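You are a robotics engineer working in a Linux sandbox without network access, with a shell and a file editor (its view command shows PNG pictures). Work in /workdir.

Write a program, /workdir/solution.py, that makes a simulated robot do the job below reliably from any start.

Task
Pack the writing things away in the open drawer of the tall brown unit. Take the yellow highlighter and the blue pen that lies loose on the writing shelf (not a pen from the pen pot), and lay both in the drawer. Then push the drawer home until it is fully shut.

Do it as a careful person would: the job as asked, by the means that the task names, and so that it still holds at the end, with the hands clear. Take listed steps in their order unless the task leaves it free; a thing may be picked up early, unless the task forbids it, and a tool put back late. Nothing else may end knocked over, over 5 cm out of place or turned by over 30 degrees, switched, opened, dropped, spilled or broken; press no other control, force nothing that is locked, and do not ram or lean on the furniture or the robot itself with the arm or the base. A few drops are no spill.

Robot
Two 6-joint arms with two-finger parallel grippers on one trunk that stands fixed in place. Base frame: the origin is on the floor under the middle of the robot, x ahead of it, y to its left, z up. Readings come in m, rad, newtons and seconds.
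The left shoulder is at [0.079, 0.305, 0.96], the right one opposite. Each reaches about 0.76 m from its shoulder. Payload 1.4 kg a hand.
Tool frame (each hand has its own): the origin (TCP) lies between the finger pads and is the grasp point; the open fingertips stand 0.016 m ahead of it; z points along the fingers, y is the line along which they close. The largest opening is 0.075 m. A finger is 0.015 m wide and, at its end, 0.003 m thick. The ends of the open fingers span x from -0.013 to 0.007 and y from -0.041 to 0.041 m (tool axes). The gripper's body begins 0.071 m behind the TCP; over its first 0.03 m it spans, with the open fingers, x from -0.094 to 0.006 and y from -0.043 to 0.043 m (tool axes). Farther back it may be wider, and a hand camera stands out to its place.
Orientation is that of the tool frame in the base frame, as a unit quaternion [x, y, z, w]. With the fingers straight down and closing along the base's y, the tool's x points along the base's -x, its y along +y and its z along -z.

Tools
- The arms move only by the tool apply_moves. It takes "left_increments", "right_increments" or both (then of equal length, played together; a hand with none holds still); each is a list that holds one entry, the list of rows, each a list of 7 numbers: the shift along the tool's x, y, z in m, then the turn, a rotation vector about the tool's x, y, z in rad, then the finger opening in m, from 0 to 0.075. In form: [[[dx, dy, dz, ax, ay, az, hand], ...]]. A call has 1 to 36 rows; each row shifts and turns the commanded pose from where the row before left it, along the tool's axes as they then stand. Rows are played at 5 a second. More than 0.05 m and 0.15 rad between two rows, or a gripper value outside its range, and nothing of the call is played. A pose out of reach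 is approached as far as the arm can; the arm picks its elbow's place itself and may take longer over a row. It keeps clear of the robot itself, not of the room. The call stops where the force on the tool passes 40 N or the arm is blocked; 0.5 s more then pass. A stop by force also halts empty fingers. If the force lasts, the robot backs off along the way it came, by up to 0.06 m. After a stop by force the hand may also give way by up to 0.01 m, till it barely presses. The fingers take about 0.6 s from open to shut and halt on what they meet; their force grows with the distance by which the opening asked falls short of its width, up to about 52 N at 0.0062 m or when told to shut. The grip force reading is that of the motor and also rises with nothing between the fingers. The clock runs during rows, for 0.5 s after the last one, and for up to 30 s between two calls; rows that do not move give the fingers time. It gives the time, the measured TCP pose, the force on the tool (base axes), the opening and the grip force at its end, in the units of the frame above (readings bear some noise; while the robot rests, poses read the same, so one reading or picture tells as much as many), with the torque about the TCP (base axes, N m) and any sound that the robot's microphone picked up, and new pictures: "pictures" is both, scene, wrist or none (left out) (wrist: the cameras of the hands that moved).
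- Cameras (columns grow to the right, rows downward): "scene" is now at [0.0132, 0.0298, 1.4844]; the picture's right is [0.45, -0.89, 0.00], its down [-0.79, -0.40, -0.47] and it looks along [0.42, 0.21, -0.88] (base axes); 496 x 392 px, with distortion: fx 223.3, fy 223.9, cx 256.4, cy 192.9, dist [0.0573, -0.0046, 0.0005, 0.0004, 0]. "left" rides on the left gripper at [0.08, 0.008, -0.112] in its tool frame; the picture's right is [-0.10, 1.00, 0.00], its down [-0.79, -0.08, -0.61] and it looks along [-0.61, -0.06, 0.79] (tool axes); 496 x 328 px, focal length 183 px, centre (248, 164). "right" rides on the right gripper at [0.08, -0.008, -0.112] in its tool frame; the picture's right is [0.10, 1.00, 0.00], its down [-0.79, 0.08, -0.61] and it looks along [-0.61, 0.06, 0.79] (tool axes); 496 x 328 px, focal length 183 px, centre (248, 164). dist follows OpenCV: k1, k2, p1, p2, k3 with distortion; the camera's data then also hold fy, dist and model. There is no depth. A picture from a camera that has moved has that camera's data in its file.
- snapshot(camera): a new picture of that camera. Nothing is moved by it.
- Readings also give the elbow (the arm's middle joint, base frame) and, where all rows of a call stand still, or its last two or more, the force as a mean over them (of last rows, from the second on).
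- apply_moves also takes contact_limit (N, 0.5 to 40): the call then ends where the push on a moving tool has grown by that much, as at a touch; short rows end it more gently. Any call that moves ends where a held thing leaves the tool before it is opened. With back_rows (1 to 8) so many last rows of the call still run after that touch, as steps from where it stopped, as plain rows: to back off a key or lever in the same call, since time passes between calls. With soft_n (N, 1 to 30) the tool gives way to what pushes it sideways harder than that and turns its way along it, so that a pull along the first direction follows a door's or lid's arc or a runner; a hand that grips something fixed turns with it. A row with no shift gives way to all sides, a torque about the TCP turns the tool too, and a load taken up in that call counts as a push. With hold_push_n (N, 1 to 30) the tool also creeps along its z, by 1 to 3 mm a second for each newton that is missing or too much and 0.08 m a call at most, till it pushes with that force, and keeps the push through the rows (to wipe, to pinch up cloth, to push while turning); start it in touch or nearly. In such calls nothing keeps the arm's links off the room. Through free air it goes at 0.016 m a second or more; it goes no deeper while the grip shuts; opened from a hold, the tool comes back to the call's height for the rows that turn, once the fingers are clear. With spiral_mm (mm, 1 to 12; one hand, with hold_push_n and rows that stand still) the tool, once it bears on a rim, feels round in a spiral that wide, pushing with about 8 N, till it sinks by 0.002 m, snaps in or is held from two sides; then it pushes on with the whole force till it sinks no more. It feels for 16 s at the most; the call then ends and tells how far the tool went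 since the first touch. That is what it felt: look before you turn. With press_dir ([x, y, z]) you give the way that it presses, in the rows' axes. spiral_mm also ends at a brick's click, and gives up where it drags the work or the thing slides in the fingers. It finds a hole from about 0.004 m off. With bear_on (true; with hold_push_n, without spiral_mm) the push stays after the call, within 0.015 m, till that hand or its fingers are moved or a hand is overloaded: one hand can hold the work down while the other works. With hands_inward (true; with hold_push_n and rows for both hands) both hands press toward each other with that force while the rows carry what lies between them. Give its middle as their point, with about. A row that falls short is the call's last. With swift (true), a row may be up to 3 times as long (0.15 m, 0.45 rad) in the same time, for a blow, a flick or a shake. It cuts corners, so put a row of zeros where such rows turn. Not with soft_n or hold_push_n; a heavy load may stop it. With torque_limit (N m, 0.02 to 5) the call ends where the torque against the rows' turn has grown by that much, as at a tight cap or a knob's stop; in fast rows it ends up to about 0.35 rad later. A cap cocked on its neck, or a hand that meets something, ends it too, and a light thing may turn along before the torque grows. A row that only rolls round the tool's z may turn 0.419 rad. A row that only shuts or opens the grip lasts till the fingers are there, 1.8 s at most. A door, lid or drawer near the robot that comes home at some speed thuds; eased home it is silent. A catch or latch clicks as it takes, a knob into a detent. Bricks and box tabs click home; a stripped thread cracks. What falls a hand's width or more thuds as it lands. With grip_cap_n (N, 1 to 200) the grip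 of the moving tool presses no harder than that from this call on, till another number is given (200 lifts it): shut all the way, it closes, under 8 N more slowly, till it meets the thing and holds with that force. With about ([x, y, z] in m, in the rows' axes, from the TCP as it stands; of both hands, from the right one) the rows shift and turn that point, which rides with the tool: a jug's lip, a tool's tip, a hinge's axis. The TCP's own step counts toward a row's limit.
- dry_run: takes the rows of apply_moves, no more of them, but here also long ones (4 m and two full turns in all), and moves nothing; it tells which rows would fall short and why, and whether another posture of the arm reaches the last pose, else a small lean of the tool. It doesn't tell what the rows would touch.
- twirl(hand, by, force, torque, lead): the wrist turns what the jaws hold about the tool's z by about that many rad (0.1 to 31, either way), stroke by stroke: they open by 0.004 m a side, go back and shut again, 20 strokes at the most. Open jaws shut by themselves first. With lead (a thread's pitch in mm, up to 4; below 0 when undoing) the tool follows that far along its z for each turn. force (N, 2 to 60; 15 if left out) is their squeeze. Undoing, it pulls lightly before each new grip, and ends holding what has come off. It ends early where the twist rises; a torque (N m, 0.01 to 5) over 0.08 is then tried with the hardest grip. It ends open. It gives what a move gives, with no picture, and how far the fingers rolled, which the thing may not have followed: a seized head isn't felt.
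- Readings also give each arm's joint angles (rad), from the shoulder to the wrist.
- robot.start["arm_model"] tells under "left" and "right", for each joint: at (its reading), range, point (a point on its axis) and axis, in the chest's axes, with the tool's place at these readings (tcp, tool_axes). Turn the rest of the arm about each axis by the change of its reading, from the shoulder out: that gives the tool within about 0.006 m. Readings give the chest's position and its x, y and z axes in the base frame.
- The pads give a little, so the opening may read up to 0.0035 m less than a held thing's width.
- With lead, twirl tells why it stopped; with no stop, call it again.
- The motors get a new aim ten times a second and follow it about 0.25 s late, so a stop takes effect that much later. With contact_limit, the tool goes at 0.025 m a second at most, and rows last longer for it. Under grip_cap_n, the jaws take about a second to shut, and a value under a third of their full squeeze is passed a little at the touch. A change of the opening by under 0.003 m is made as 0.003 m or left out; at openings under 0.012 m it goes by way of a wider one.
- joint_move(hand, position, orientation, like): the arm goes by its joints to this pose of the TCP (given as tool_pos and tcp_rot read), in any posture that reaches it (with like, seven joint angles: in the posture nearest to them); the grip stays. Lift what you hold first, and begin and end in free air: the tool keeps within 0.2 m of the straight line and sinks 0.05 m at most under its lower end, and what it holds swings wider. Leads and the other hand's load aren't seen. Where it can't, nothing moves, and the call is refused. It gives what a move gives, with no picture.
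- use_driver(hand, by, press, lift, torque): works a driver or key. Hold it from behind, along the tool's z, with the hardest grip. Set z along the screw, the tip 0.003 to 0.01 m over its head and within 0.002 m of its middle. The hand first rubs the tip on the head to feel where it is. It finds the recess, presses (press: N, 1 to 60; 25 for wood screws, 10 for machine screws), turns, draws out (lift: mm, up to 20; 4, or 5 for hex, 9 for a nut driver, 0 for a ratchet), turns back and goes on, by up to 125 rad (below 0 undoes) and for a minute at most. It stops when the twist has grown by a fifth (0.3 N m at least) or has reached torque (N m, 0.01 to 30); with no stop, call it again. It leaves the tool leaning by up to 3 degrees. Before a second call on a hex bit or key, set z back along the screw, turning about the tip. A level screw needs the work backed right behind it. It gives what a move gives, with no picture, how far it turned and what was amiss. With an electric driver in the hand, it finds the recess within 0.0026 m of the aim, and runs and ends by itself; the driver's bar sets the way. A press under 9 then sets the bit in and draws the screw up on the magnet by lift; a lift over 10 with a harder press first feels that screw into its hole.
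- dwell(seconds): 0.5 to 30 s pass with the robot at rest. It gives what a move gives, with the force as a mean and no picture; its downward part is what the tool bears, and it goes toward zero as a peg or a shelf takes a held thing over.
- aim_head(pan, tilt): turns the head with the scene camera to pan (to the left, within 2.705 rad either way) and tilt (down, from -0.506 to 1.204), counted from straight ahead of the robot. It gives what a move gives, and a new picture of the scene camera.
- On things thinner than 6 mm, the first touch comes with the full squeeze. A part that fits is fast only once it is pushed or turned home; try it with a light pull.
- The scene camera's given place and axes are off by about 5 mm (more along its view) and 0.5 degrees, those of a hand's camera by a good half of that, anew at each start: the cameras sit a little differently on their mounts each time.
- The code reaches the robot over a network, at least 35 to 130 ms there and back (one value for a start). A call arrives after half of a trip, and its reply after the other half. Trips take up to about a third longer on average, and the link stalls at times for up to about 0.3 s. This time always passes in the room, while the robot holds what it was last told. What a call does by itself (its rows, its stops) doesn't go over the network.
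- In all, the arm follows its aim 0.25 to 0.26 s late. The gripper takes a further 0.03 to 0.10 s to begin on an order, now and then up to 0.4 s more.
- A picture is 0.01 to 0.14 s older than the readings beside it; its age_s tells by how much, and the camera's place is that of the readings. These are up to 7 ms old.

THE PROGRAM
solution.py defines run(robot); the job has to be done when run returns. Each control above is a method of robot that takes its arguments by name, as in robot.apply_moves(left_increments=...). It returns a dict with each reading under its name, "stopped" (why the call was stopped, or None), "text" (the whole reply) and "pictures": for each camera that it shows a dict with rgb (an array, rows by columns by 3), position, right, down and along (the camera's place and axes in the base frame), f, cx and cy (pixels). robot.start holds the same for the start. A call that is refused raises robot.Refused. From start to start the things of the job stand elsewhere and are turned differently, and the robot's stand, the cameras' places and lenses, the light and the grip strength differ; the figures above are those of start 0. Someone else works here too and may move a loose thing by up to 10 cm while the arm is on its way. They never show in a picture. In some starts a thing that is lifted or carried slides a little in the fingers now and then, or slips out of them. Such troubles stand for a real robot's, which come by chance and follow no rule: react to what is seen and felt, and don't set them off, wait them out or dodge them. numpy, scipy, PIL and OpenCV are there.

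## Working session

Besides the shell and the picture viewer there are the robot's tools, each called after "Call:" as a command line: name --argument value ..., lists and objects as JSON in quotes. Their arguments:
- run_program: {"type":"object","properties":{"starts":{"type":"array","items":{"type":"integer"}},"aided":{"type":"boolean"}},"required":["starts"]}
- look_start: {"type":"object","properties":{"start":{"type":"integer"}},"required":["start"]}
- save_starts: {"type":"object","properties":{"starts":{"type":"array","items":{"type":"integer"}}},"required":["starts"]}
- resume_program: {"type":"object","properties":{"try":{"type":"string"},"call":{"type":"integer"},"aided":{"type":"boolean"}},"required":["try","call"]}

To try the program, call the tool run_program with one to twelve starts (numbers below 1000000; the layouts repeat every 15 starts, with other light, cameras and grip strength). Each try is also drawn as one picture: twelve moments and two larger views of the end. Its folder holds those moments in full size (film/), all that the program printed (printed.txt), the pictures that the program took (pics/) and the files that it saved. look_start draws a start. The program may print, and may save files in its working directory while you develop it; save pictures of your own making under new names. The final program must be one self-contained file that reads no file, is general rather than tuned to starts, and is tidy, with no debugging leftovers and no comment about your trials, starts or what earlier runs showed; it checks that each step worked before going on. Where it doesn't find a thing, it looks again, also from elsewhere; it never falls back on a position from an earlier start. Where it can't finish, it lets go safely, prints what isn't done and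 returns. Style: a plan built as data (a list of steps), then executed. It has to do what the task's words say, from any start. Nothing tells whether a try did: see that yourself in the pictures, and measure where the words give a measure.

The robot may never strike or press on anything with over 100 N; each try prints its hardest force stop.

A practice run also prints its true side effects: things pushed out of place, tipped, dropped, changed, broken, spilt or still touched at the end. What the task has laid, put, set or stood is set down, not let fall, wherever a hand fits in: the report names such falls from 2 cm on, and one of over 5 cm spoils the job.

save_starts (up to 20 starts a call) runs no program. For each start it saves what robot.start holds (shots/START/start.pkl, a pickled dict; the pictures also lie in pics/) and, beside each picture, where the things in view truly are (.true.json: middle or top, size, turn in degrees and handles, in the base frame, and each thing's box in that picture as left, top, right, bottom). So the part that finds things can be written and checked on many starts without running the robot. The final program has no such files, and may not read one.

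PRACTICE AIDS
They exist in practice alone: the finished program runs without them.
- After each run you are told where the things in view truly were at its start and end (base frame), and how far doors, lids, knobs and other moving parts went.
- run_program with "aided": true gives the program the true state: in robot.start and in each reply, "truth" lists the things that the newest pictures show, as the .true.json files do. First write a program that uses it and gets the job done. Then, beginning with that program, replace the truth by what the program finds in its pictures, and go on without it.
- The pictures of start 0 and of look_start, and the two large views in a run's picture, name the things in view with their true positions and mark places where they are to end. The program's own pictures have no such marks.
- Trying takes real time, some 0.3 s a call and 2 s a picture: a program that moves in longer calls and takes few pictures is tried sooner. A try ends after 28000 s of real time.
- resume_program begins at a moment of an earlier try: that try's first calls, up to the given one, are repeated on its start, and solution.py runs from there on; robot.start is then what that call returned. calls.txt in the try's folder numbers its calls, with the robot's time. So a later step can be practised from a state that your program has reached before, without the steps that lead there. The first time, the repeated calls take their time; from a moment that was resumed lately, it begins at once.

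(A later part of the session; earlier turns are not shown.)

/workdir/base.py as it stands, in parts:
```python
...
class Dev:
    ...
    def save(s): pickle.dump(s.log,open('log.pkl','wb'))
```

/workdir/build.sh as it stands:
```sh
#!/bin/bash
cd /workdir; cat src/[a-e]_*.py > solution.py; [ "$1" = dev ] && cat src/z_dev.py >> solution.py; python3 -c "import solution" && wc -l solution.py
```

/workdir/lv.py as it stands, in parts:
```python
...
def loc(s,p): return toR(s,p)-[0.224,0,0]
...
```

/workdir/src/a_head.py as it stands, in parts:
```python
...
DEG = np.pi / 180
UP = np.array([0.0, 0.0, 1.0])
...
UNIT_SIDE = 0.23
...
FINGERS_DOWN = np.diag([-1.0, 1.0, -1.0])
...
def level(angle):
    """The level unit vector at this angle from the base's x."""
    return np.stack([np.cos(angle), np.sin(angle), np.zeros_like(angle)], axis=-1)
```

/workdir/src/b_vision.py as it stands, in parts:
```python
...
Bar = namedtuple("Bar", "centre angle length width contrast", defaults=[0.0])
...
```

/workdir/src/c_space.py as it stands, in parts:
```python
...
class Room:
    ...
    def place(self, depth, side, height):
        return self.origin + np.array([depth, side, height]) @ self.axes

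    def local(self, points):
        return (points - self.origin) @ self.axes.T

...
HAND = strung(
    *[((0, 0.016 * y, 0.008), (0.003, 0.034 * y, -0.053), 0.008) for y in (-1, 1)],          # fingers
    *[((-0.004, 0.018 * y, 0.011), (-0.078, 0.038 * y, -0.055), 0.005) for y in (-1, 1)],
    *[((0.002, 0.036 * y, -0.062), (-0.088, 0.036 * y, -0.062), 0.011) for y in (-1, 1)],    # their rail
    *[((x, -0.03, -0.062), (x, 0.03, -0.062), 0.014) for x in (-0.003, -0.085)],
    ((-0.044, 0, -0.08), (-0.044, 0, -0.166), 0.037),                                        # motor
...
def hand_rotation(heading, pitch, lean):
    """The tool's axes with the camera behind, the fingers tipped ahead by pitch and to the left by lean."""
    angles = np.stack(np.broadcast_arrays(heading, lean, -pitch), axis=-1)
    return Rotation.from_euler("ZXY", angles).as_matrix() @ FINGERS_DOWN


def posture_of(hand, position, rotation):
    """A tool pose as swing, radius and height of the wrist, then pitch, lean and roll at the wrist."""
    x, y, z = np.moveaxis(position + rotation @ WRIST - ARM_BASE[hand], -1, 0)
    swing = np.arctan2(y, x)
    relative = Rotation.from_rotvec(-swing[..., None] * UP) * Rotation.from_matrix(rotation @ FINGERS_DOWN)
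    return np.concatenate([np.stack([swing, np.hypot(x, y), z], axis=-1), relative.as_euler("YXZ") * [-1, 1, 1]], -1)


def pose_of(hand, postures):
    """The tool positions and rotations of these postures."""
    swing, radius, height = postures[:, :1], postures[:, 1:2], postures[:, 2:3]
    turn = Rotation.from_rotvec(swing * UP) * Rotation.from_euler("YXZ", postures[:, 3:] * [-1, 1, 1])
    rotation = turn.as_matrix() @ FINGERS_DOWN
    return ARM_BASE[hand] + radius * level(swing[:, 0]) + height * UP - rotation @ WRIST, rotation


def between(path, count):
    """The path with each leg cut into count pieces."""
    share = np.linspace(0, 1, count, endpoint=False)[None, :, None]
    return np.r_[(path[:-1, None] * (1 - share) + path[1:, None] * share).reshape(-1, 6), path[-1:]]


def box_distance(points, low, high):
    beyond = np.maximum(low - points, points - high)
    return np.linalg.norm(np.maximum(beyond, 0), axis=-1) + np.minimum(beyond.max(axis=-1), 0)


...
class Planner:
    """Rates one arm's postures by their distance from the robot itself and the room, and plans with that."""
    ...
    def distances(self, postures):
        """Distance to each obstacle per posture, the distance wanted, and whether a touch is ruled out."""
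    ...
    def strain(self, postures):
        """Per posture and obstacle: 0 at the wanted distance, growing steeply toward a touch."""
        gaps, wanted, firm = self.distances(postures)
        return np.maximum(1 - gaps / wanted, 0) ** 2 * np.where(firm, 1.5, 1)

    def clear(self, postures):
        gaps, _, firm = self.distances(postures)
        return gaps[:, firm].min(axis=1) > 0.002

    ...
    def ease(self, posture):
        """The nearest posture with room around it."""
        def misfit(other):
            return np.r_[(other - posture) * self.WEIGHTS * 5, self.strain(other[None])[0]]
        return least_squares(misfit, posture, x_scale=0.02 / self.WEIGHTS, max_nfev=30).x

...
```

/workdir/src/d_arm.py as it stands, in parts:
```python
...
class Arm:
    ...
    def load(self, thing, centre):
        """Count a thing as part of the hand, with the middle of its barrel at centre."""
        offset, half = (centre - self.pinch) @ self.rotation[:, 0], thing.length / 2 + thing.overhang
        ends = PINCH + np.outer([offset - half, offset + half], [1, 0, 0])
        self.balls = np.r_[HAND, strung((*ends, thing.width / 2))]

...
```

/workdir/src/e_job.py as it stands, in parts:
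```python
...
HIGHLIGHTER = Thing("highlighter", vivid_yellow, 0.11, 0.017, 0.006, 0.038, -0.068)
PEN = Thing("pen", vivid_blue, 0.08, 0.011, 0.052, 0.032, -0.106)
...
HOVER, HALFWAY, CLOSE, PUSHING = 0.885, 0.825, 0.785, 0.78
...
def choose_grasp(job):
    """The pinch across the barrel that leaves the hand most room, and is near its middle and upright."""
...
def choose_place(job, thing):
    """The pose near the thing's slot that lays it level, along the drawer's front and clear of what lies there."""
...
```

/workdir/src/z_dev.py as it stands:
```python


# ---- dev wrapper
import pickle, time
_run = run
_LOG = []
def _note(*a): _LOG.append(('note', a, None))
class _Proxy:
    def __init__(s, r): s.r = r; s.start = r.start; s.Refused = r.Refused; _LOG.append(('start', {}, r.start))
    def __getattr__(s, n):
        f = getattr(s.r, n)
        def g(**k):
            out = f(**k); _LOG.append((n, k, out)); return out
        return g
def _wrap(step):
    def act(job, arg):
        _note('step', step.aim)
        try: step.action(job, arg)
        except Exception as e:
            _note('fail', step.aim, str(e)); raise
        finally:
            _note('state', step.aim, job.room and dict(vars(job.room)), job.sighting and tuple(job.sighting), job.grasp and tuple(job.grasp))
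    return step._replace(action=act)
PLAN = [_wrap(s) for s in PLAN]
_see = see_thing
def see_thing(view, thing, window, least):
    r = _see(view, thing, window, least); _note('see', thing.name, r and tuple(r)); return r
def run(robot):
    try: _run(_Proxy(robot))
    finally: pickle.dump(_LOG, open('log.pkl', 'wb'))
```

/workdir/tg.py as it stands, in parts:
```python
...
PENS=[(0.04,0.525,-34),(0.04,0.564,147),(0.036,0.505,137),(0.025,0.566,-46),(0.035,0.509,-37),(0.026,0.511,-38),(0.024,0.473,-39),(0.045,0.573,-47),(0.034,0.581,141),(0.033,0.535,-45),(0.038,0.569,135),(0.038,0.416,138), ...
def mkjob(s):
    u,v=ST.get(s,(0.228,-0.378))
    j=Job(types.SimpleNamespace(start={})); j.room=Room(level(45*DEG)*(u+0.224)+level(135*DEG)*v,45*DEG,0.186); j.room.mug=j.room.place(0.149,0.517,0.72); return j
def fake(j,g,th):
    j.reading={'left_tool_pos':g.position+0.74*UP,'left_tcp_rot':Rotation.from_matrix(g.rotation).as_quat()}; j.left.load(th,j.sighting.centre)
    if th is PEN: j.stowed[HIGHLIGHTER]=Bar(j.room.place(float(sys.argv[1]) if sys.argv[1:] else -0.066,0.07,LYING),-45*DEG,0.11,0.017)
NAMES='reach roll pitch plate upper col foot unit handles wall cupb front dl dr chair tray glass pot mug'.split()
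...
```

```bash
cd /workdir && python3 lv.py 016_start49 'highlighter' 50; ls runs/016_start49/ runs/016_start49/pics | head -60; grep -l "held thing left" runs/*/calls.txt
```

```text
== find the highlighter
8 l t14 rows 2 [0.037 0.675 0.96 ] head 50 lean 0 pitch -0 w 0.0377 F [-0.1, -3.2, -1.7]   
   see highlighter [0.165 0.375 0.738] ang 44 L 0.107 W 0.022 c 0.28
== bring the hand over the highlighter
11 l t19 rows 13 [0.158 0.378 0.886] head 44 lean -0 pitch 10 w 0.0377 F [-3.8, -0.7, -0.9]   
   see highlighter [0.157 0.371 0.738] ang 43 L 0.122 W 0.018 c 0.50
14 l t22 rows 6 [0.16  0.37  0.829] head 43 lean -0 pitch 11 w 0.0377 F [-0.1, 0.1, 1.8]   
   see highlighter [0.157 0.371 0.738] ang 43 L 0.126 W 0.018 c 0.49
17 l t24 rows 4 [0.152 0.372 0.785] head 43 lean -0 pitch 10 w 0.0377 F [0.3, 1.1, 1.9]   
   see highlighter [0.159 0.371 0.738] ang 43 L 0.132 W 0.017 c 0.48
== pick up the highlighter
20 l t27 rows 2 [0.15  0.373 0.777] head 43 lean 0 pitch 9 w 0.0377 F [-2.7, 0.4, 0.8]   
21 l t29 rows 17 [0.154 0.371 0.76 ] head 43 lean 0 pitch 10 w 0.0377 F [0.6, 0.4, 0.3] 7 stopped in row 11 (left hand): touch; the  
22 l t31 rows 11 [0.15  0.374 0.76 ] head 43 lean 1 pitch 9 w 0.0377 F [0.4, 0.3, 1.4] 14 stopped in row 8 (left hand): touch; the c 
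   see highlighter [0.149 0.371 0.752] ang 43 L 0.121 W 0.015 c 0.46
24 l t32 rows 1 [0.15  0.374 0.76 ] head 43 lean 1 pitch 9 w 0.0376 F [-0.8, 0.0, -0.4]   
25 l t34 rows 4 [0.15  0.373 0.76 ] head 43 lean 1 pitch 9 w 0.0157 F [-1.6, 1.0, 0.5]   
26 l t36 rows 7 [0.15  0.373 0.821] head 43 lean 1 pitch 9 w 0.0000 F [0.4, -0.5, 0.6]  stopped in row 7 (left hand): the held thing left the tool; the commanded pose is now the  
27 l t38 rows 4 [0.15  0.374 0.822] head 43 lean 1 pitch 9 w 0.0380 F [-0.2, 0.6, -0.4]   
   ('fail', 'pick up the highlighter', 'the fingers did not keep hold of the highlighter')
== find the highlighter
29 l t44 rows 14 [0.04  0.676 0.96 ] head 50 lean 1 pitch 0 w 0.0380 F [2.3, 3.1, 1.7]   
   see highlighter [0.168 0.379 0.738] ang 42 L 0.111 W 0.020 c 0.30
== bring the hand over the highlighter
32 l t49 rows 13 [0.158 0.378 0.891] head 43 lean -1 pitch 10 w 0.0380 F [-5.7, -0.3, -0.4]   
   see highlighter [0.16  0.375 0.738] ang 41 L 0.122 W 0.018 c 0.51
35 l t52 rows 6 [0.16  0.375 0.826] head 41 lean -0 pitch 11 w 0.0380 F [-1.0, 0.2, 2.7]   
   see highlighter [0.16  0.375 0.738] ang 41 L 0.127 W 0.019 c 0.50
38 l t54 rows 4 [0.155 0.376 0.785] head 41 lean 0 pitch 10 w 0.0380 F [-3.2, 0.0, 1.8]   
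   see highlighter [0.162 0.375 0.738] ang 41 L 0.132 W 0.018 c 0.48
== pick up the highlighter
41 l t57 rows 2 [0.154 0.377 0.778] head 41 lean 0 pitch 9 w 0.0380 F [-2.7, -0.5, 1.4]   
42 l t59 rows 17 [0.157 0.374 0.76 ] head 41 lean 0 pitch 10 w 0.0380 F [2.1, 0.6, 0.4] 7 stopped in row 11 (left hand): touch; the  
43 l t62 rows 11 [0.155 0.376 0.76 ] head 41 lean 0 pitch 10 w 0.0380 F [-0.4, -0.2, 1.7] 14 stopped in row 8 (left hand): touch; the c 
   see highlighter [0.151 0.376 0.752] ang 41 L 0.120 W 0.016 c 0.46
45 l t62 rows 1 [0.154 0.377 0.761] head 41 lean 0 pitch 9 w 0.0380 F [-0.1, 0.2, -1.3]   
46 l t64 rows 4 [0.154 0.377 0.761] head 41 lean 0 pitch 9 w 0.0157 F [-0.2, 0.8, -0.9]   
47 l t66 rows 7 [0.152 0.378 0.822] head 41 lean 1 pitch 9 w 0.0157 F [1.0, 0.8, -3.7]   
== carry the highlighter to the drawer
49 l t70 rows 14 [0.079 0.387 0.828] head -1 lean 0 pitch 10 w 0.0157 F [2.8, 1.1, -1.1]   
51 l t78 rows 16 [-0.082  0.069  0.891] head -47 lean 14 pitch 11 w 0.0157 F [-5.3, 6.3, -0.5]   
   see highlighter [-0.078  0.068  0.883] ang 132 L 0.126 W 0.016 c 0.47
== lay the highlighter in the drawer
54 l t84 rows 13 [-0.064  0.073  0.784] head -45 lean 15 pitch 9 w 0.0157 F [0.6, -1.2, 1.4]   
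55 l t87 rows 14 [-0.063  0.072  0.758] head -45 lean 15 pitch 10 w 0.0157 F [-2.3, 1.6, 5.8] 18  
56 l t89 rows 6 [-0.064  0.071  0.757] head -45 lean 16 pitch 10 w 0.0157 F [1.6, -3.2, 12.1] 20  
57 l t91 rows 4 [-0.062  0.07   0.761] head -46 lean 16 pitch 10 w 0.0287 F [0.8, -1.9, 1.4]   
58 l t92 rows 4 [-0.062  0.071  0.762] head -45 lean 16 pitch 10 w 0.0287 F [4.2, -5.6, -0.1]   
60 l t95 rows 5 [-0.077  0.074  0.876] head -47 lean 14 pitch 9 w 0.0287 F [-1.8, 1.9, -1.6]   
== see the highlighter in the drawer
runs/016_start49/:
calls.txt
film
film.png
log.pkl
pics
printed.txt
solution.py

runs/016_start49/pics:
000_left.json
000_left.png
000_right.json
000_right.png
000_scene.json
000_scene.png
003_scene.json
003_scene.png
007_scene.json
007_scene.png
010_scene.json
010_scene.png
013_left.json
013_left.png
017_left.json
017_left.png
020_left.json
020_left.png
027_left.json
027_left.png
036_scene.json
036_scene.png
039_left.json
039_left.png
043_left.json
043_left.png
046_left.json
046_left.png
053_left.json
053_left.png
063_left.json
063_left.png
075_left.json
075_left.png
080_scene.json
080_scene.png
083_left.json
083_left.png
087_left.json
087_left.png
091_left.json
091_left.png
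096_left.json
096_left.png
106_left.json
106_left.png
116_left.json
116_left.png
132_scene.json
132_scene.png
```

```bash
cd /workdir && cat > sl.py <<'E'
import pickle,glob,re,numpy as np
from lv import *
for f in sorted(glob.glob('runs/*_start*')):
    s=int(re.search(r'start(\d+)',f)[1])
    try: L=pickle.load(open(f+'/log.pkl','rb'))
    except Exception: continue
    step=''; ev=[]; 
    for name,k,r in L:
        if name=='note' and k[0]=='step': step=k[1]
        if name=='apply_moves' and 'left_increments' in k:
            rows=k['left_increments'][0]
            if rows[-1][6]==0 and not np.any(np.array(rows)[:,:6]): ev.append(f'G(z{r["left_tool_pos"][2]:.3f} w{r["left_grip_width"]*1000:.1f} f{r["left_finger_force"]:.0f})')
            if r['stopped'] and 'held thing' in r['stopped']: ev.append(f'SLIP{loc(s,r["left_tool_pos"])}')
    print(f[5:],s%15,*ev)
E
python3 sl.py; python3 - <<'E'
import json,glob
t=json.load(open(glob.glob('/workdir/shots/0/pics/*scene.true.json')[0])) if glob.glob('/workdir/shots/0/pics/*scene.true.json') else None
print([x for x in (t['things'] if isinstance(t,dict) else t) if x['name'] in('highlighter','pen')][:3])
E
```

```text
[{'name': 'pen', 'centre': [0.243, 0.523, 0.725], 'size': [0.142, 0.012, 0.01], 'yaw': -34.0, 'tilt': 0, 'foot_top_z': [0.72, 0.73], 'box': [157, 179, 185, 192]}, {'name': 'highlighter', 'centre': [0.424, 0.481, 0.751], 'size': [0.122, 0.017, 0.017], 'yaw': 45.0, 'tilt': 0, 'foot_top_z': [0.743, 0.76], 'box': [199, 140, 204, 165]}]Traceback (most recent call last):
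  File "/workdir/sl.py", line 8, in <module>
    for name,k,r in L:
        ^^^^^^^^
ValueError: not enough values to unpack (expected 3, got 2)
```

```bash
cd /workdir && python3 - <<'E'
import pickle,numpy as np
from PIL import Image
L=pickle.load(open('runs/016_start42/log.pkl','rb')); n=0; ims=[]
for name,k,r in L:
    if name not in('note','start'): n+=1
    if name=='snapshot' and n in (56,64,97,82): ims.append(r['pictures']['left']['rgb'])
Image.fromarray(np.vstack([np.hstack(ims[:2]),np.hstack(ims[2:])])).resize((1488,984),Image.LANCZOS).save('view/a.png')
E
```

```text
(no output)
```

View /workdir/view/a.png

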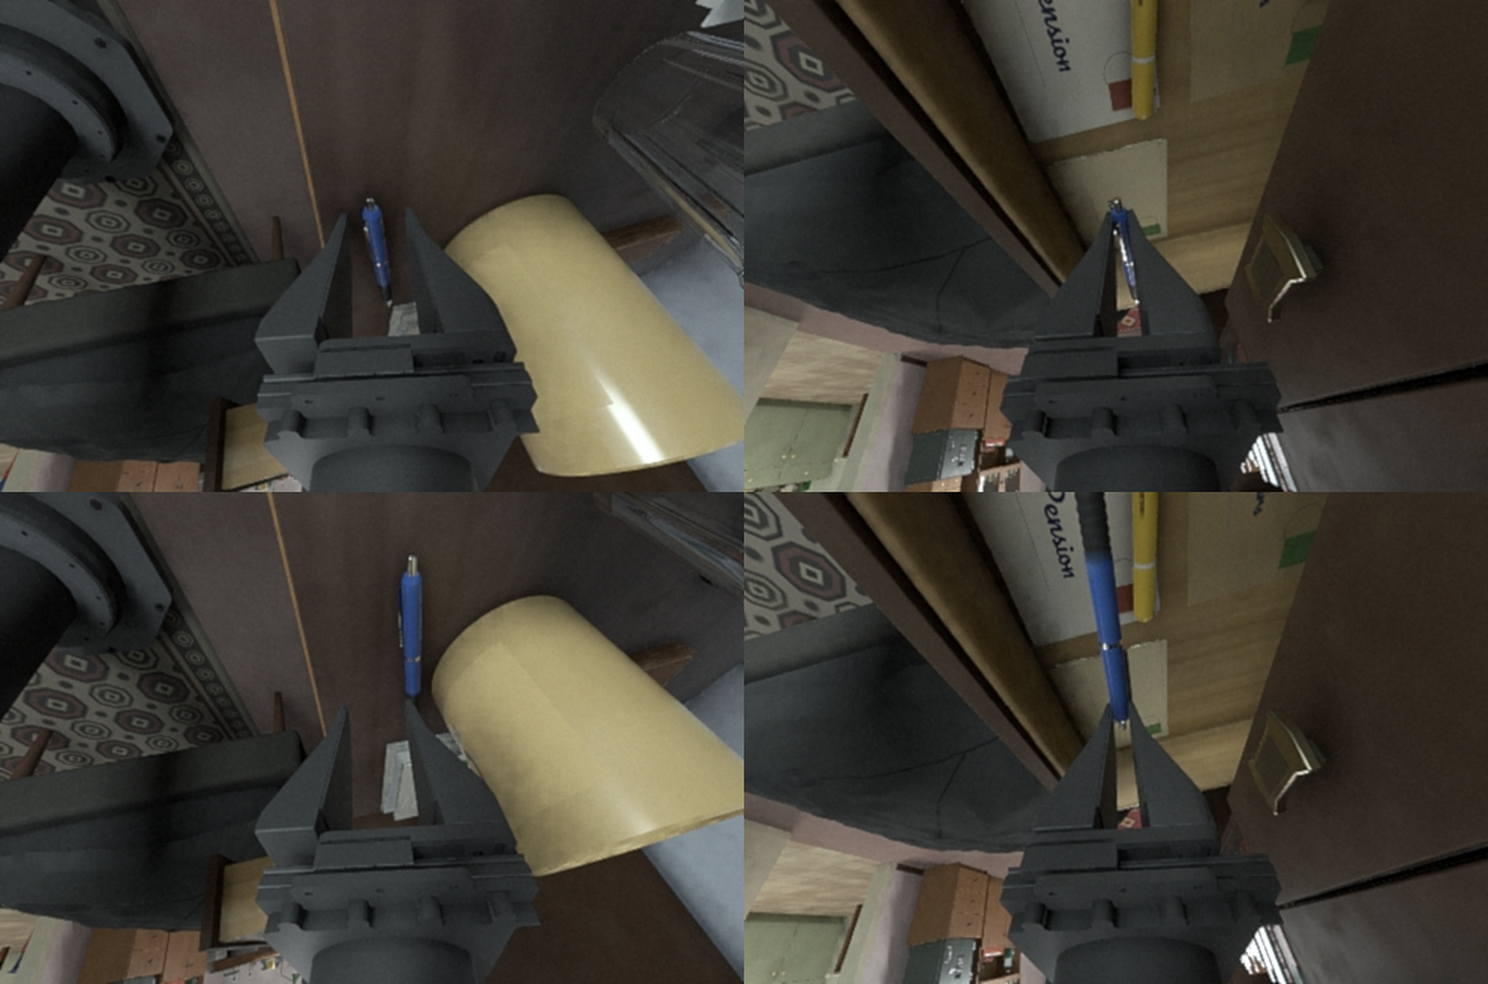

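```bash
cd /workdir && sed -i 's/    step=.., ev=\[\]; //; s/^    for name,k,r in L:/    if len(L[0])!=3: continue\n    for name,k,r in L:/' sl.py && python3 sl.py
```

```text
011_start12 12 G(z0.762 w15.0 f53) G(z0.746 w9.7 f53) G(z0.747 w8.5 f53) G(z0.748 w8.5 f53) G(z0.748 w8.8 f53)
011_start8 8 G(z0.762 w16.0 f50)
012_start16 1 G(z0.763 w15.8 f53) G(z0.741 w8.7 f53)
012_start19 4 G(z0.761 w15.9 f54) G(z0.741 w10.7 f55)
012_start22 7 G(z0.758 w14.6 f58) G(z0.737 w11.3 f58)
012_start23 8 G(z0.762 w15.4 f50) G(z0.740 w8.7 f50)
012_start27 12 G(z0.764 w15.8 f52) SLIP[0.01  0.385 0.811]
012_start29 14 G(z0.760 w15.7 f56) G(z0.738 w8.4 f56)
014_start15 0 G(z0.761 w14.8 f52) G(z0.741 w8.9 f53)
014_start17 2 G(z0.761 w15.9 f55) G(z0.739 w11.4 f55)
014_start18 3 G(z0.760 w15.2 f54) G(z0.736 w10.6 f54)
014_start20 5 G(z0.762 w15.8 f55) SLIP[0.153 0.374 0.808] G(z0.762 w15.8 f55) SLIP[0.154 0.375 0.816] G(z0.762 w15.8 f55) G(z0.741 w10.2 f55) G(z0.744 w9.0 f55) G(z0.746 w9.0 f56) G(z0.741 w9.0 f55)
014_start21 6 G(z0.760 w14.7 f58) G(z0.734 w10.8 f58)
014_start23 8 G(z0.762 w15.4 f50) G(z0.740 w8.7 f51)
014_start24 9 G(z0.759 w14.6 f53) G(z0.736 w10.7 f53)
014_start25 10 G(z0.762 w15.8 f56) G(z0.743 w8.6 f56)
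014_start26 11 G(z0.760 w15.5 f52) G(z0.737 w8.6 f52)
014_start27 12 G(z0.763 w15.6 f53) G(z0.744 w10.4 f53)
014_start28 13 G(z0.755 w15.6 f60) G(z0.742 w8.7 f60)
014_start30 0 G(z0.760 w15.0 f53) G(z0.740 w8.8 f52)
016_start20 5 G(z0.764 w15.8 f55) SLIP[0.154 0.374 0.815] G(z0.763 w15.8 f55) G(z0.741 w10.9 f55)
016_start31 1 G(z0.763 w16.0 f53) G(z0.742 w10.8 f53)
016_start32 2 G(z0.761 w15.8 f56) G(z0.739 w9.0 f54)
016_start34 4 G(z0.760 w15.8 f55) G(z0.740 w8.4 f54)
016_start35 5 G(z0.762 w15.9 f55) SLIP[0.155 0.367 0.818] G(z0.763 w15.9 f55) G(z0.746 w8.6 f55)
016_start37 7 G(z0.758 w15.6 f58) SLIP[-0.056  0.374  0.854]
016_start38 8 G(z0.762 w15.7 f51) G(z0.741 w8.7 f50)
016_start42 12 G(z0.763 w16.0 f53) G(z0.745 w8.7 f53) G(z0.749 w8.7 f53)
016_start43 13 G(z0.764 w15.3 f60) G(z0.742 w8.6 f60)
016_start49 4 G(z0.760 w15.7 f55) SLIP[0.15  0.373 0.821] G(z0.761 w15.7 f55) G(z0.737 w8.8 f55)
```

```bash
cd /workdir && sed -n 18,32p runs/016_start35/calls.txt | cut -c1-200; python3 lv.py 016_start35 'pick up the high' 24; sed -n 18,34p runs/016_start37/calls.txt | cut -c1-200
```

```text
18 25.7 s snapshot
19 27.2 s dry_run
20 28.4 s apply_moves
21 31.5 s apply_moves
22 34.5 s apply_moves
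23 34.6 s snapshot
24 35.6 s apply_moves
25 37.3 s apply_moves
26 39.5 s apply_moves
27 41.3 s apply_moves
28 43.7 s dry_run
29 47.3 s apply_moves
30 48.5 s aim_head
31 49.8 s dry_run
32 53.5 s apply_moves
== pick up the highlighter
20 l t28 rows 3 [0.157 0.367 0.778] head 44 lean 0 pitch 10 w 0.0382 F [-0.3, -0.4, 1.0]   
21 l t32 rows 17 [0.158 0.367 0.762] head 44 lean 0 pitch 10 w 0.0382 F [0.9, 0.7, 0.8] 7 stopped in row 12 (left hand): touch; the  
22 l t34 rows 12 [0.157 0.367 0.762] head 44 lean 0 pitch 10 w 0.0382 F [1.7, -0.1, 1.2] 14 stopped in row 12 (left hand): touch; the  
   see highlighter [0.151 0.367 0.754] ang 44 L 0.120 W 0.015 c 0.47
24 l t36 rows 1 [0.157 0.367 0.762] head 44 lean 0 pitch 10 w 0.0382 F [0.2, 0.5, 0.3]   
25 l t37 rows 4 [0.157 0.367 0.762] head 44 lean 0 pitch 10 w 0.0159 F [0.8, 1.2, -0.4]   
26 l t40 rows 7 [0.155 0.367 0.818] head 44 lean 0 pitch 9 w 0.0000 F [0.2, -0.7, -2.0]  stopped in row 7 (left hand): the held thing left the tool; the commanded pose is now the  
27 l t41 rows 4 [0.155 0.367 0.818] head 44 lean 0 pitch 9 w 0.0380 F [-1.1, -0.3, -0.5]   
   ('fail', 'pick up the highlighter', 'the fingers did not keep hold of the highlighter')
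== pick up the highlighter
41 l t64 rows 5 [0.165 0.363 0.78 ] head 42 lean 0 pitch 10 w 0.0380 F [-4.0, -1.0, 0.2]   
42 l t67 rows 18 [0.169 0.362 0.762] head 42 lean 0 pitch 10 w 0.0380 F [-0.4, 1.0, 1.6] 7 stopped in row 12 (left hand): touch; the  
43 l t70 rows 12 [0.166 0.363 0.762] head 41 lean 0 pitch 10 w 0.0380 F [2.0, 0.2, 1.7] 14 stopped in row 12 (left hand): touch; the  
   see highlighter [0.159 0.363 0.754] ang 221 L 0.120 W 0.014 c 0.45
45 l t71 rows 1 [0.166 0.363 0.763] head 42 lean -0 pitch 10 w 0.0380 F [-4.0, -0.8, -0.1]   
46 l t73 rows 4 [0.167 0.363 0.763] head 42 lean 0 pitch 10 w 0.0159 F [-2.0, -0.8, 0.7]   
47 l t75 rows 7 [0.166 0.363 0.816] head 42 lean 1 pitch 9 w 0.0159 F [-1.1, 0.1, -2.2]   
18 22.4 s snapshot
19 23.4 s dry_run
20 24.3 s apply_moves
21 27.2 s apply_moves
22 29.5 s apply_moves
23 29.5 s snapshot
24 30.5 s apply_moves
25 32.1 s apply_moves
26 34.0 s apply_moves
27 35.0 s dry_run
28 38.6 s apply_moves
29 41.7 s dry_run
30 43.1 s apply_moves
31 43.5 s dry_run
32 46.9 s apply_moves
33 47.9 s aim_head
34 48.7 s snapshot
```

```bash
cd /workdir && cp solution.py /workdir/view/solution_dev_016.py && cat > mkgrip.sh <<'E'
#!/bin/bash
cat > solution.py <<P
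import numpy as np
from scipy.spatial.transform import Rotation
CAP, PRESS = $1, $2
def run(robot):
    def mv(rows, **k):
        r = robot.apply_moves(left_increments=[rows], **k)
        print(round(r['clock'],1), r['left_tool_pos'], r['left_grip_width'], r['left_finger_force'], r['left_ft_force'], (r['stopped'] or '')[:60]); return r
    R = Rotation.from_quat(robot.start['left_tcp_rot']).as_matrix()
    up = R.T @ [0, 0, 1.0]
    if PRESS: mv([[*(-PRESS/2*up), 0, 0, 0, 0.038]]*2)
    mv([[0]*6+[0]]*4, grip_cap_n=CAP)
    for n in (7, 7):
        if mv([[*(0.009*up), 0, 0, 0, 0]]*n)['stopped']: break
P
E
chmod +x mkgrip.sh; ./mkgrip.sh 15 0
```

```text
(no output)
```

Call:
resume_program --try "016_start35" --call 24

```text
start 35: the program ran to its end; ended at 42 s after 2 calls; force stops 0; side effects: highlighter was let fall 3 cm into its place; picture: runs/017_start35/film.png
truly, at the start (base frame, m): pen middle [0.279, 0.467, 0.725], turned -38.0 degrees; desk unit drawer1 top [0.638, 0.103, 0.733], turned -45.0 degrees; highlighter middle [0.46, 0.445, 0.751], turned 45.0 degrees; desk unit bottom drawer middle [0.598, 0.063, 0.756], slid to 0.2 (shut 0.0, open 0.3); envelope middle [0.475, 0.08, 0.735], turned -47.0 degrees; stoneware mug middle [0.375, 0.55, 0.787], turned -30.0 degrees; envelope middle [0.518, 0.476, 0.741], turned 136.0 degrees; envelope middle [0.519, 0.478, 0.742], turned 142.0 degrees; envelope middle [0.574, 0.177, 0.733], turned -44.0 degrees; booklet middle [0.516, 0.479, 0.737], turned 136.0 degrees; booklet middle [0.509, 0.48, 0.729], turned 132.0 degrees; envelope middle [0.516, 0.469, 0.725], turned 139.0 degrees; envelope middle [0.518, 0.478, 0.732], turned 142.0 degrees; booklet middle [0.512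, 0.484, 0.722], turned 135.0 degrees; envelope middle [0.608, -0.056, 0.734], turned -44.0 degrees; envelope middle [0.61, -0.054, 0.733], turned -47.0 degrees
truly, at the end (base frame, m): pen middle [0.279, 0.467, 0.725], turned -38.0 degrees; desk unit drawer1 top [0.638, 0.103, 0.733], turned -45.0 degrees; highlighter middle [0.463, 0.443, 0.751], turned 44.0 degrees; desk unit bottom drawer middle [0.598, 0.063, 0.756], slid to 0.2 (shut 0.0, open 0.3); envelope middle [0.517, 0.473, 0.741], turned 135.0 degrees; envelope middle [0.518, 0.477, 0.742], turned 141.0 degrees; booklet middle [0.516, 0.479, 0.737], turned 136.0 degrees; envelope middle [0.518, 0.478, 0.732], turned 142.0 degrees; booklet middle [0.51, 0.48, 0.729], turned 132.0 degrees; envelope middle [0.516, 0.469, 0.725], turned 139.0 degrees; booklet middle [0.513, 0.484, 0.722], turned 135.0 degrees; stoneware mug middle [0.375, 0.55, 0.787], turned -30.0 degrees; wallet middle [0.488, 0.629, 0.729], turned 55.0 degrees; pencil middle [0.414, 0.694, 0.809], turned 106.0 degrees; pen middle [0.434, 0.718, 0.795], turned 164.0 degrees; faceted glass middle [0.297, 0.658, 0.782], turned 45.0 degrees
truly, parts that move: desk unit bottom drawer slides from 0 (shut) to 300 (open) mm: 200 at the start, 200 to 200 on the way, 200 at the end
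38.5 [0.4752, 0.458, 0.7625] 0.0164 12.0 [1.4, 0.4, -1.1] 
41.6 [0.4733, 0.4582, 0.8213] 0.0 38.8 [1.6, -0.3, 0.1] stopped in row 7 (left hand): the held thing left the tool;
```

```bash
cd /workdir && ./mkgrip.sh 200 0.008
```

```text
(no output)
```

Call:
resume_program --try "016_start35" --call 24

```text
start 35: the program ran to its end; ended at 41 s after 4 calls; force stops 0; side effects: highlighter was let fall 4 cm into its place; picture: runs/018_start35/film.png
truly, at the start (base frame, m): pen middle [0.279, 0.467, 0.725], turned -38.0 degrees; desk unit drawer1 top [0.638, 0.103, 0.733], turned -45.0 degrees; highlighter middle [0.46, 0.445, 0.751], turned 45.0 degrees; desk unit bottom drawer middle [0.598, 0.063, 0.756], slid to 0.2 (shut 0.0, open 0.3); envelope middle [0.475, 0.08, 0.735], turned -47.0 degrees; stoneware mug middle [0.375, 0.55, 0.787], turned -30.0 degrees; envelope middle [0.518, 0.476, 0.741], turned 136.0 degrees; envelope middle [0.519, 0.478, 0.742], turned 142.0 degrees; envelope middle [0.574, 0.177, 0.733], turned -44.0 degrees; booklet middle [0.516, 0.479, 0.737], turned 136.0 degrees; booklet middle [0.509, 0.48, 0.729], turned 132.0 degrees; envelope middle [0.516, 0.469, 0.725], turned 139.0 degrees; envelope middle [0.518, 0.478, 0.732], turned 142.0 degrees; booklet middle [0.512, 0.484, 0.722], turned 135.0 degrees; envelope middle [0.608, -0.056, 0.734], turned -44.0 degrees; envelope middle [0.61, -0.054, 0.733], turned -47.0 degrees
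truly, at the end (base frame, m): pen middle [0.279, 0.467, 0.725], turned -38.0 degrees; desk unit drawer1 top [0.638, 0.103, 0.733], turned -45.0 degrees; highlighter middle [0.471, 0.44, 0.751], turned 45.0 degrees; desk unit bottom drawer middle [0.598, 0.063, 0.756], slid to 0.2 (shut 0.0, open 0.3); envelope middle [0.518, 0.476, 0.741], turned 136.0 degrees; envelope middle [0.519, 0.478, 0.742], turned 142.0 degrees; booklet middle [0.516, 0.479, 0.737], turned 136.0 degrees; booklet middle [0.51, 0.48, 0.729], turned 132.0 degrees; envelope middle [0.519, 0.478, 0.732], turned 142.0 degrees; envelope middle [0.516, 0.469, 0.725], turned 139.0 degrees; booklet middle [0.513, 0.484, 0.722], turned 135.0 degrees; stoneware mug middle [0.375, 0.55, 0.787], turned -30.0 degrees; wallet middle [0.488, 0.629, 0.729], turned 55.0 degrees; pen middle [0.434, 0.718, 0.795], turned 164.0 degrees; faceted glass middle [0.297, 0.658, 0.782], turned 45.0 degrees; pen pot middle [0.406, 0.725, 0.769], turned 45.0 degrees
truly, parts that move: desk unit bottom drawer slides from 0 (shut) to 300 (open) mm: 200 at the start, 200 to 200 on the way, 200 at the end
36.7 [0.4741, 0.4581, 0.7616] 0.0382 0.0 [1.1, 0.3, 1.8] 
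38.3 [0.4757, 0.4582, 0.7616] 0.0159 55.0 [0.2, -0.7, 2.9] 
40.4 [0.4718, 0.4559, 0.8098] 0.0169 0.0 [0.6, 0.6, -3.5] 
41.0 [0.4723, 0.4575, 0.8123] 0.0 39.6 [0.1, -0.1, -4.0] stopped in row 1 (left hand): the held thing left the tool;
```

```bash
cd /workdir && ./build.sh dev && cat tr.py && cat > tr2.py <<'E'
import sys; sys.argv=sys.argv[:1]
from tg import *
import matplotlib; matplotlib.use('Agg'); import matplotlib.pyplot as plt
E
python3 tr2.py
```

```text
866 solution.py
from tg import *
for s in (0,4,8,12):
    for th,(d,b,y) in ((PEN,PENS[s]),(HIGHLIGHTER,(0.138,0.368,45))):
        if th is HIGHLIGHTER and s not in (4,8,12): continue
        j=mkjob(s); j.sighting=Bar(j.room.place(d,b,0.738)-(0.021*(th is PEN))*level(y*DEG),y*DEG,0,0)
        g=choose_grasp(j); fake(j,g,th); p,r=choose_place(j,th); pl=j.left.planner; room=j.room
        a=posture_of('left',g.position+HALFWAY*UP,g.rotation)
        turning = hand_rotation((a[0]+a[5]-45*DEG)/2,g.pitch,0)
        w=pl.ease(posture_of("left", room.place(0.065, UNIT_SIDE + 0.15, HALFWAY), turning)); h=pl.ease(posture_of('left',p+HOVER*UP,r))
        print(s,th.name)
        for x,y in((a,w),(w,h)):
            rs=pl.routes(x,y)
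            if not rs: print('  none'); continue
            P,R=pose_of('left',rs[0]); gaps=pl.distances(between(rs[0],12))[0].min(0)
            print('  ',len(j.left.rows(rs[0],0.035)),' '.join('(%.2f %.2f %.2f h%.0f)'%(*room.local(q),Rotation.from_matrix(m@FINGERS_DOWN).as_euler('ZXY')[0]/DEG) for q,m in zip(P,R)),' '.join(f'{n}:{x*1000:.0f}' for n,x in zip(NAMES,gaps) if x<0.018 or n in ("unit","handles")))Traceback (most recent call last):
  File "/workdir/tr2.py", line 3, in <module>
    import matplotlib; matplotlib.use('Agg'); import matplotlib.pyplot as plt
    ^^^^^^^^^^^^^^^^^
ModuleNotFoundError: No module named 'matplotlib'
```

```bash
cd /workdir && cat > tr2.py <<'E'
import sys; W=float(sys.argv[1]); sys.argv=sys.argv[:1]
from tg import *
def over(pl,postures,shrink=(0.05,0.02)):
    pos,rot=pose_of('left',postures); c=pl.room.local(pos+rot@pl.balls[len(HAND):,:3].mean(0))[:,None,:2]
    lo=np.array([[shrink[0],UNIT_SIDE],[-pl.room.gap+shrink[1],-0.185+shrink[1]]]); hi=np.array([[0.33,1],[0,0.185-shrink[1]]])
    return np.maximum(box_distance(c,lo,hi).min(1),0)
def routes(self,start,goal):
        straight = np.linspace(start, goal, 6)
        guesses = [straight]
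        for roll in (-1, 1):
            tucked = straight.copy()
            tucked[1:-1, 2] = np.maximum(tucked[1:-1, 2], 1.09)
            tucked[2:-2, [1, 5]] = 0.2, roll
            guesses.append(tucked)
        def path_of(inner): return np.vstack([start, inner.reshape(-1, 6), goal])
        def misfit(inner):
            path = path_of(inner); fine=between(path, 6)
            sag = np.maximum(min(start[2], goal[2]) - path[:, 2], 0)
            return np.r_[(np.diff(path, axis=0) * self.WEIGHTS).ravel(), 20 * sag, 0.3 * self.strain(fine).ravel(), W*over(self,fine)]
        scale = np.tile(0.02 / self.WEIGHTS, 4)
        fits = [least_squares(misfit, guess[1:-1].ravel(), x_scale=scale, ftol=0.01, max_nfev=30)
                for guess in (guesses if self.strain(between(straight, 6)).max() > 1 else guesses[:1])]
        paths = [path_of(fit.x) for fit in sorted(fits, key=lambda fit: fit.cost)]
        return [path for path in paths if self.clear(between(path, 12)[8:]).all()]
def desc(pl,path):
    room=pl.room; fine=between(path,24); P,R=pose_of('left',path); gaps=pl.distances(fine)[0].min(0)
    bare=Planner('left',room,HAND).distances(fine)[0].min(0)
    pf,rf=pose_of('left',fine); c=pf+rf@pl.balls[len(HAND):,:3].mean(0); ds=np.linalg.norm(np.diff(c[:,:2],axis=0),axis=1)
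    L0=ds[over(pl,fine,(0,0))[1:]>0].sum(); L1=ds[over(pl,fine)[1:]>0].sum()
    def e(m): a=Rotation.from_matrix(m@FINGERS_DOWN).as_euler('ZXY')/DEG; return a[0],a[1],-a[2]
    return f'floor {L0:.2f} edge {L1:.2f} unit(bare) {bare[7]*1000:.0f} '+' '.join('(%.2f %.2f %.2f h%.0f l%.0f p%.0f)'%(*room.local(q),*e(m)) for q,m in zip(P[1:-1],R[1:-1]))+' '+' '.join(f'{n}:{x*1000:.0f}' for n,x in zip(NAMES,gaps) if x<0.015 or n in ("unit","handles"))
for s in (0,4,8,12,13):
    for th,(d,b,y) in ((HIGHLIGHTER,(0.138,0.368,45)),(PEN,PENS[s])):
        j=mkjob(s); j.sighting=Bar(j.room.place(d,b,0.738)-(0.021*(th is PEN))*level(y*DEG),y*DEG,0,0)
        g=choose_grasp(j); fake(j,g,th); p,r=choose_place(j,th); pl=j.left.planner; room=j.room
        a=posture_of('left',g.position+HALFWAY*UP,g.rotation); h=pl.ease(posture_of('left',p+HOVER*UP,r))
        if W==0:
            turning = hand_rotation((a[0]+a[5]-45*DEG)/2,g.pitch,0)
            a=pl.ease(posture_of("left", room.place(0.065, UNIT_SIDE + 0.15, HALFWAY), turning))
        t=time.time(); rs=routes(pl,a,h)
        print(s,th.name[:3],'%.1fs'%(time.time()-t),desc(pl,rs[0]) if rs else None)
E
for w in 0 1 3; do python3 tr2.py $w > view/r$w.txt & done; wait; for w in 0 1 3; do echo W $w; cat view/r$w.txt; done
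```

```text
W 0
0 hig 5.7s floor 0.26 edge 0.34 unit(bare) 40 (-0.03 0.38 0.84 h-9 l4 p13) (-0.09 0.36 0.85 h-23 l7 p15) (-0.10 0.28 0.86 h-37 l9 p14) (-0.10 0.17 0.87 h-45 l11 p12) unit:40 handles:35
0 pen 5.4s floor 0.28 edge 0.35 unit(bare) 39 (-0.05 0.38 0.84 h-41 l3 p11) (-0.11 0.35 0.85 h-50 l5 p13) (-0.12 0.24 0.86 h-54 l4 p13) (-0.12 0.13 0.87 h-52 l2 p13) unit:39 handles:35
4 hig 4.7s floor 0.25 edge 0.32 unit(bare) 40 (-0.01 0.39 0.83 h-20 l4 p13) (-0.06 0.37 0.85 h-44 l8 p14) (-0.08 0.29 0.86 h-52 l9 p13) (-0.09 0.17 0.87 h-51 l11 p11) unit:40 handles:35
4 pen 5.9s floor 0.29 edge 0.36 unit(bare) 40 (-0.02 0.40 0.83 h-50 l4 p9) (-0.08 0.37 0.85 h-60 l4 p11) (-0.10 0.27 0.86 h-61 l3 p11) (-0.10 0.17 0.87 h-53 l1 p11) unit:40 handles:37
8 hig 5.8s floor 0.23 edge 0.31 unit(bare) 40 (-0.01 0.38 0.83 h-24 l6 p14) (-0.05 0.37 0.85 h-48 l12 p15) (-0.08 0.29 0.86 h-53 l11 p15) (-0.09 0.18 0.87 h-51 l11 p13) unit:40 handles:35
8 pen 6.5s floor 0.27 edge 0.35 unit(bare) 39 (-0.01 0.33 0.86 h49 l-13 p16) (-0.09 0.30 0.91 h47 l-24 p11) (-0.15 0.26 0.92 h12 l-20 p12) (-0.15 0.16 0.92 h-22 l-11 p15) unit:39 handles:35
12 hig 4.3s floor 0.26 edge 0.33 unit(bare) 40 (-0.02 0.38 0.83 h-8 l4 p13) (-0.09 0.36 0.85 h-21 l8 p16) (-0.11 0.27 0.86 h-35 l10 p15) (-0.10 0.17 0.87 h-42 l12 p13) unit:40 handles:36
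12 pen 5.2s floor 0.27 edge 0.34 unit(bare) 41 (-0.02 0.38 0.84 h-40 l3 p11) (-0.10 0.36 0.85 h-45 l5 p13) (-0.12 0.28 0.86 h-50 l5 p13) (-0.12 0.18 0.87 h-49 l4 p13) unit:41 handles:36
13 hig 7.1s floor 0.27 edge 0.34 unit(bare) 39 (-0.04 0.37 0.84 h-5 l4 p13) (-0.11 0.34 0.85 h-18 l8 p15) (-0.11 0.24 0.86 h-32 l9 p14) (-0.10 0.12 0.87 h-40 l10 p12) unit:39 handles:35
13 pen 6.5s floor 0.29 edge 0.36 unit(bare) 39 (-0.05 0.38 0.84 h-43 l3 p8) (-0.12 0.34 0.85 h-48 l4 p10) (-0.13 0.24 0.87 h-54 l3 p11) (-0.13 0.11 0.88 h-55 l2 p11) unit:39 handles:32
W 1
0 hig 7.7s floor 0.17 edge 0.29 unit(bare) 34 (0.07 0.39 0.84 h-1 l16 p14) (0.02 0.41 0.88 h-58 l31 p-4) (-0.06 0.26 0.88 h-74 l29 p15) (-0.10 0.14 0.88 h-57 l14 p21) unit:34 handles:35
0 pen 7.9s floor 0.18 edge 0.37 unit(bare) 34 (0.05 0.48 0.86 h-52 l19 p1) (0.04 0.42 0.89 h-72 l29 p-9) (-0.03 0.31 0.89 h-68 l28 p9) (-0.14 0.14 0.88 h-56 l2 p21) unit:34 handles:37
4 hig 7.4s floor 0.18 edge 0.29 unit(bare) 34 (0.07 0.40 0.84 h-8 l15 p14) (0.02 0.39 0.87 h-65 l28 p2) (-0.09 0.23 0.87 h-80 l22 p18) (-0.09 0.13 0.88 h-63 l17 p17) unit:34 handles:36
4 pen 8.6s floor 0.19 edge 0.36 unit(bare) 35 (0.06 0.42 0.85 h-48 l13 p10) (0.03 0.40 0.88 h-58 l25 p8) (-0.02 0.32 0.89 h-79 l26 p6) (-0.14 0.16 0.89 h-59 l4 p21) plate:6 unit:35 handles:38
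8 hig 8.4s floor 0.19 edge 0.27 unit(bare) 33 (0.07 0.37 0.84 h-15 l14 p18) (0.01 0.35 0.87 h-63 l28 p14) (-0.10 0.22 0.87 h-80 l19 p31) (-0.09 0.15 0.88 h-60 l11 p20) unit:33 handles:35
8 pen 6.9s floor 0.18 edge 0.39 unit(bare) 33 (0.06 0.50 0.89 h98 l-1 p21) (0.08 0.41 0.89 h23 l12 p33) (0.01 0.37 0.91 h-58 l31 p12) (-0.10 0.22 0.90 h-86 l17 p20) unit:33 handles:37
12 hig 9.0s floor 0.17 edge 0.27 unit(bare) 35 (0.07 0.39 0.83 h-9 l17 p14) (0.02 0.39 0.86 h-68 l32 p-7) (-0.08 0.24 0.86 h-73 l28 p14) (-0.09 0.13 0.88 h-57 l18 p19) unit:35 handles:36
12 pen 7.9s floor 0.17 edge 0.42 unit(bare) 34 (0.05 0.49 0.86 h-50 l21 p6) (0.04 0.43 0.89 h-67 l29 p0) (-0.06 0.25 0.89 h-74 l26 p21) (-0.11 0.14 0.89 h-64 l11 p23) unit:34 handles:38
13 hig 9.5s floor 0.18 edge 0.28 unit(bare) 34 (0.06 0.37 0.85 h63 l-6 p25) (-0.10 0.24 0.89 h59 l-31 p15) (-0.16 0.14 0.91 h13 l-25 p24) (-0.14 0.07 0.91 h-19 l-4 p25) unit:34 handles:35
13 pen 7.0s floor 0.17 edge 0.41 unit(bare) 32 (0.05 0.47 0.87 h-58 l18 p2) (0.02 0.38 0.92 h-80 l31 p-8) (-0.08 0.23 0.92 h-64 l23 p23) (-0.12 0.12 0.92 h-48 l2 p16) unit:32 handles:32
W 3
0 hig 8.2s floor 0.17 edge 0.35 unit(bare) 18 (0.07 0.38 0.85 h-9 l16 p15) (0.03 0.37 0.89 h-72 l34 p-4) (-0.18 0.16 0.89 h-102 l25 p30) (-0.12 0.12 0.88 h-74 l14 p19) unit:18 handles:35
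0 pen 7.9s floor 0.15 edge 0.36 unit(bare) 17 (0.05 0.48 0.85 h-47 l22 p-1) (0.06 0.44 0.90 h-71 l31 p-20) (0.03 0.43 0.94 h-97 l21 p-40) (-0.16 0.16 0.89 h-67 l19 p26) unit:17 handles:37
4 hig 7.5s floor 0.16 edge 0.39 unit(bare) 18 (0.06 0.42 0.85 h-2 l20 p9) (0.04 0.49 0.91 h-67 l31 p-26) (-0.10 0.19 0.89 h-85 l34 p19) (-0.08 0.12 0.88 h-63 l22 p19) unit:18 handles:36
4 pen 8.3s floor 0.14 edge 0.38 unit(bare) 17 (0.06 0.43 0.85 h-48 l13 p9) (0.04 0.42 0.88 h-55 l24 p2) (0.02 0.38 0.92 h-93 l31 p-14) (-0.18 0.12 0.92 h-73 l9 p33) plate:6 unit:17 handles:38
8 hig 8.3s floor 0.14 edge 0.38 unit(bare) 21 (0.07 0.44 0.88 h-14 l23 p1) (0.04 0.50 0.97 h-82 l19 p-37) (-0.06 0.24 0.94 h-72 l30 p22) (-0.14 0.09 0.92 h-54 l6 p27) unit:21 handles:35
8 pen 6.4s floor 0.17 edge 0.36 unit(bare) 18 (0.06 0.55 0.88 h138 l-6 p28) (0.06 0.51 0.93 h123 l-13 p39) (0.05 0.48 0.99 h104 l-20 p50) (-0.11 0.21 1.01 h65 l-32 p17) unit:18 handles:23
12 hig 9.3s floor 0.14 edge 0.33 unit(bare) 18 (0.09 0.40 0.86 h1 l19 p12) (0.06 0.43 0.91 h-47 l33 p-10) (0.04 0.44 0.96 h-90 l24 p-40) (-0.16 0.15 0.90 h-73 l26 p15) unit:18 handles:36
12 pen 9.1s floor 0.15 edge 0.40 unit(bare) 17 (0.05 0.50 0.86 h-51 l20 p3) (0.05 0.47 0.89 h-64 l27 p-6) (0.04 0.46 0.92 h-78 l31 p-19) (-0.16 0.15 0.89 h-82 l19 p26) unit:17 handles:38
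13 hig 8.3s floor 0.15 edge 0.29 unit(bare) 20 (0.07 0.48 0.89 h67 l14 p35) (-0.10 0.21 0.92 h78 l-34 p5) (-0.17 0.11 0.92 h21 l-28 p17) (-0.14 0.07 0.90 h-18 l-4 p21) unit:20 handles:35
13 pen 7.1s floor 0.15 edge 0.46 unit(bare) 19 (0.05 0.42 0.89 h-55 l18 p11) (0.04 0.46 0.94 h-73 l25 p-16) (-0.10 0.20 0.93 h-77 l27 p26) (-0.16 0.09 0.91 h-40 l-13 p21) unit:19 handles:30
```

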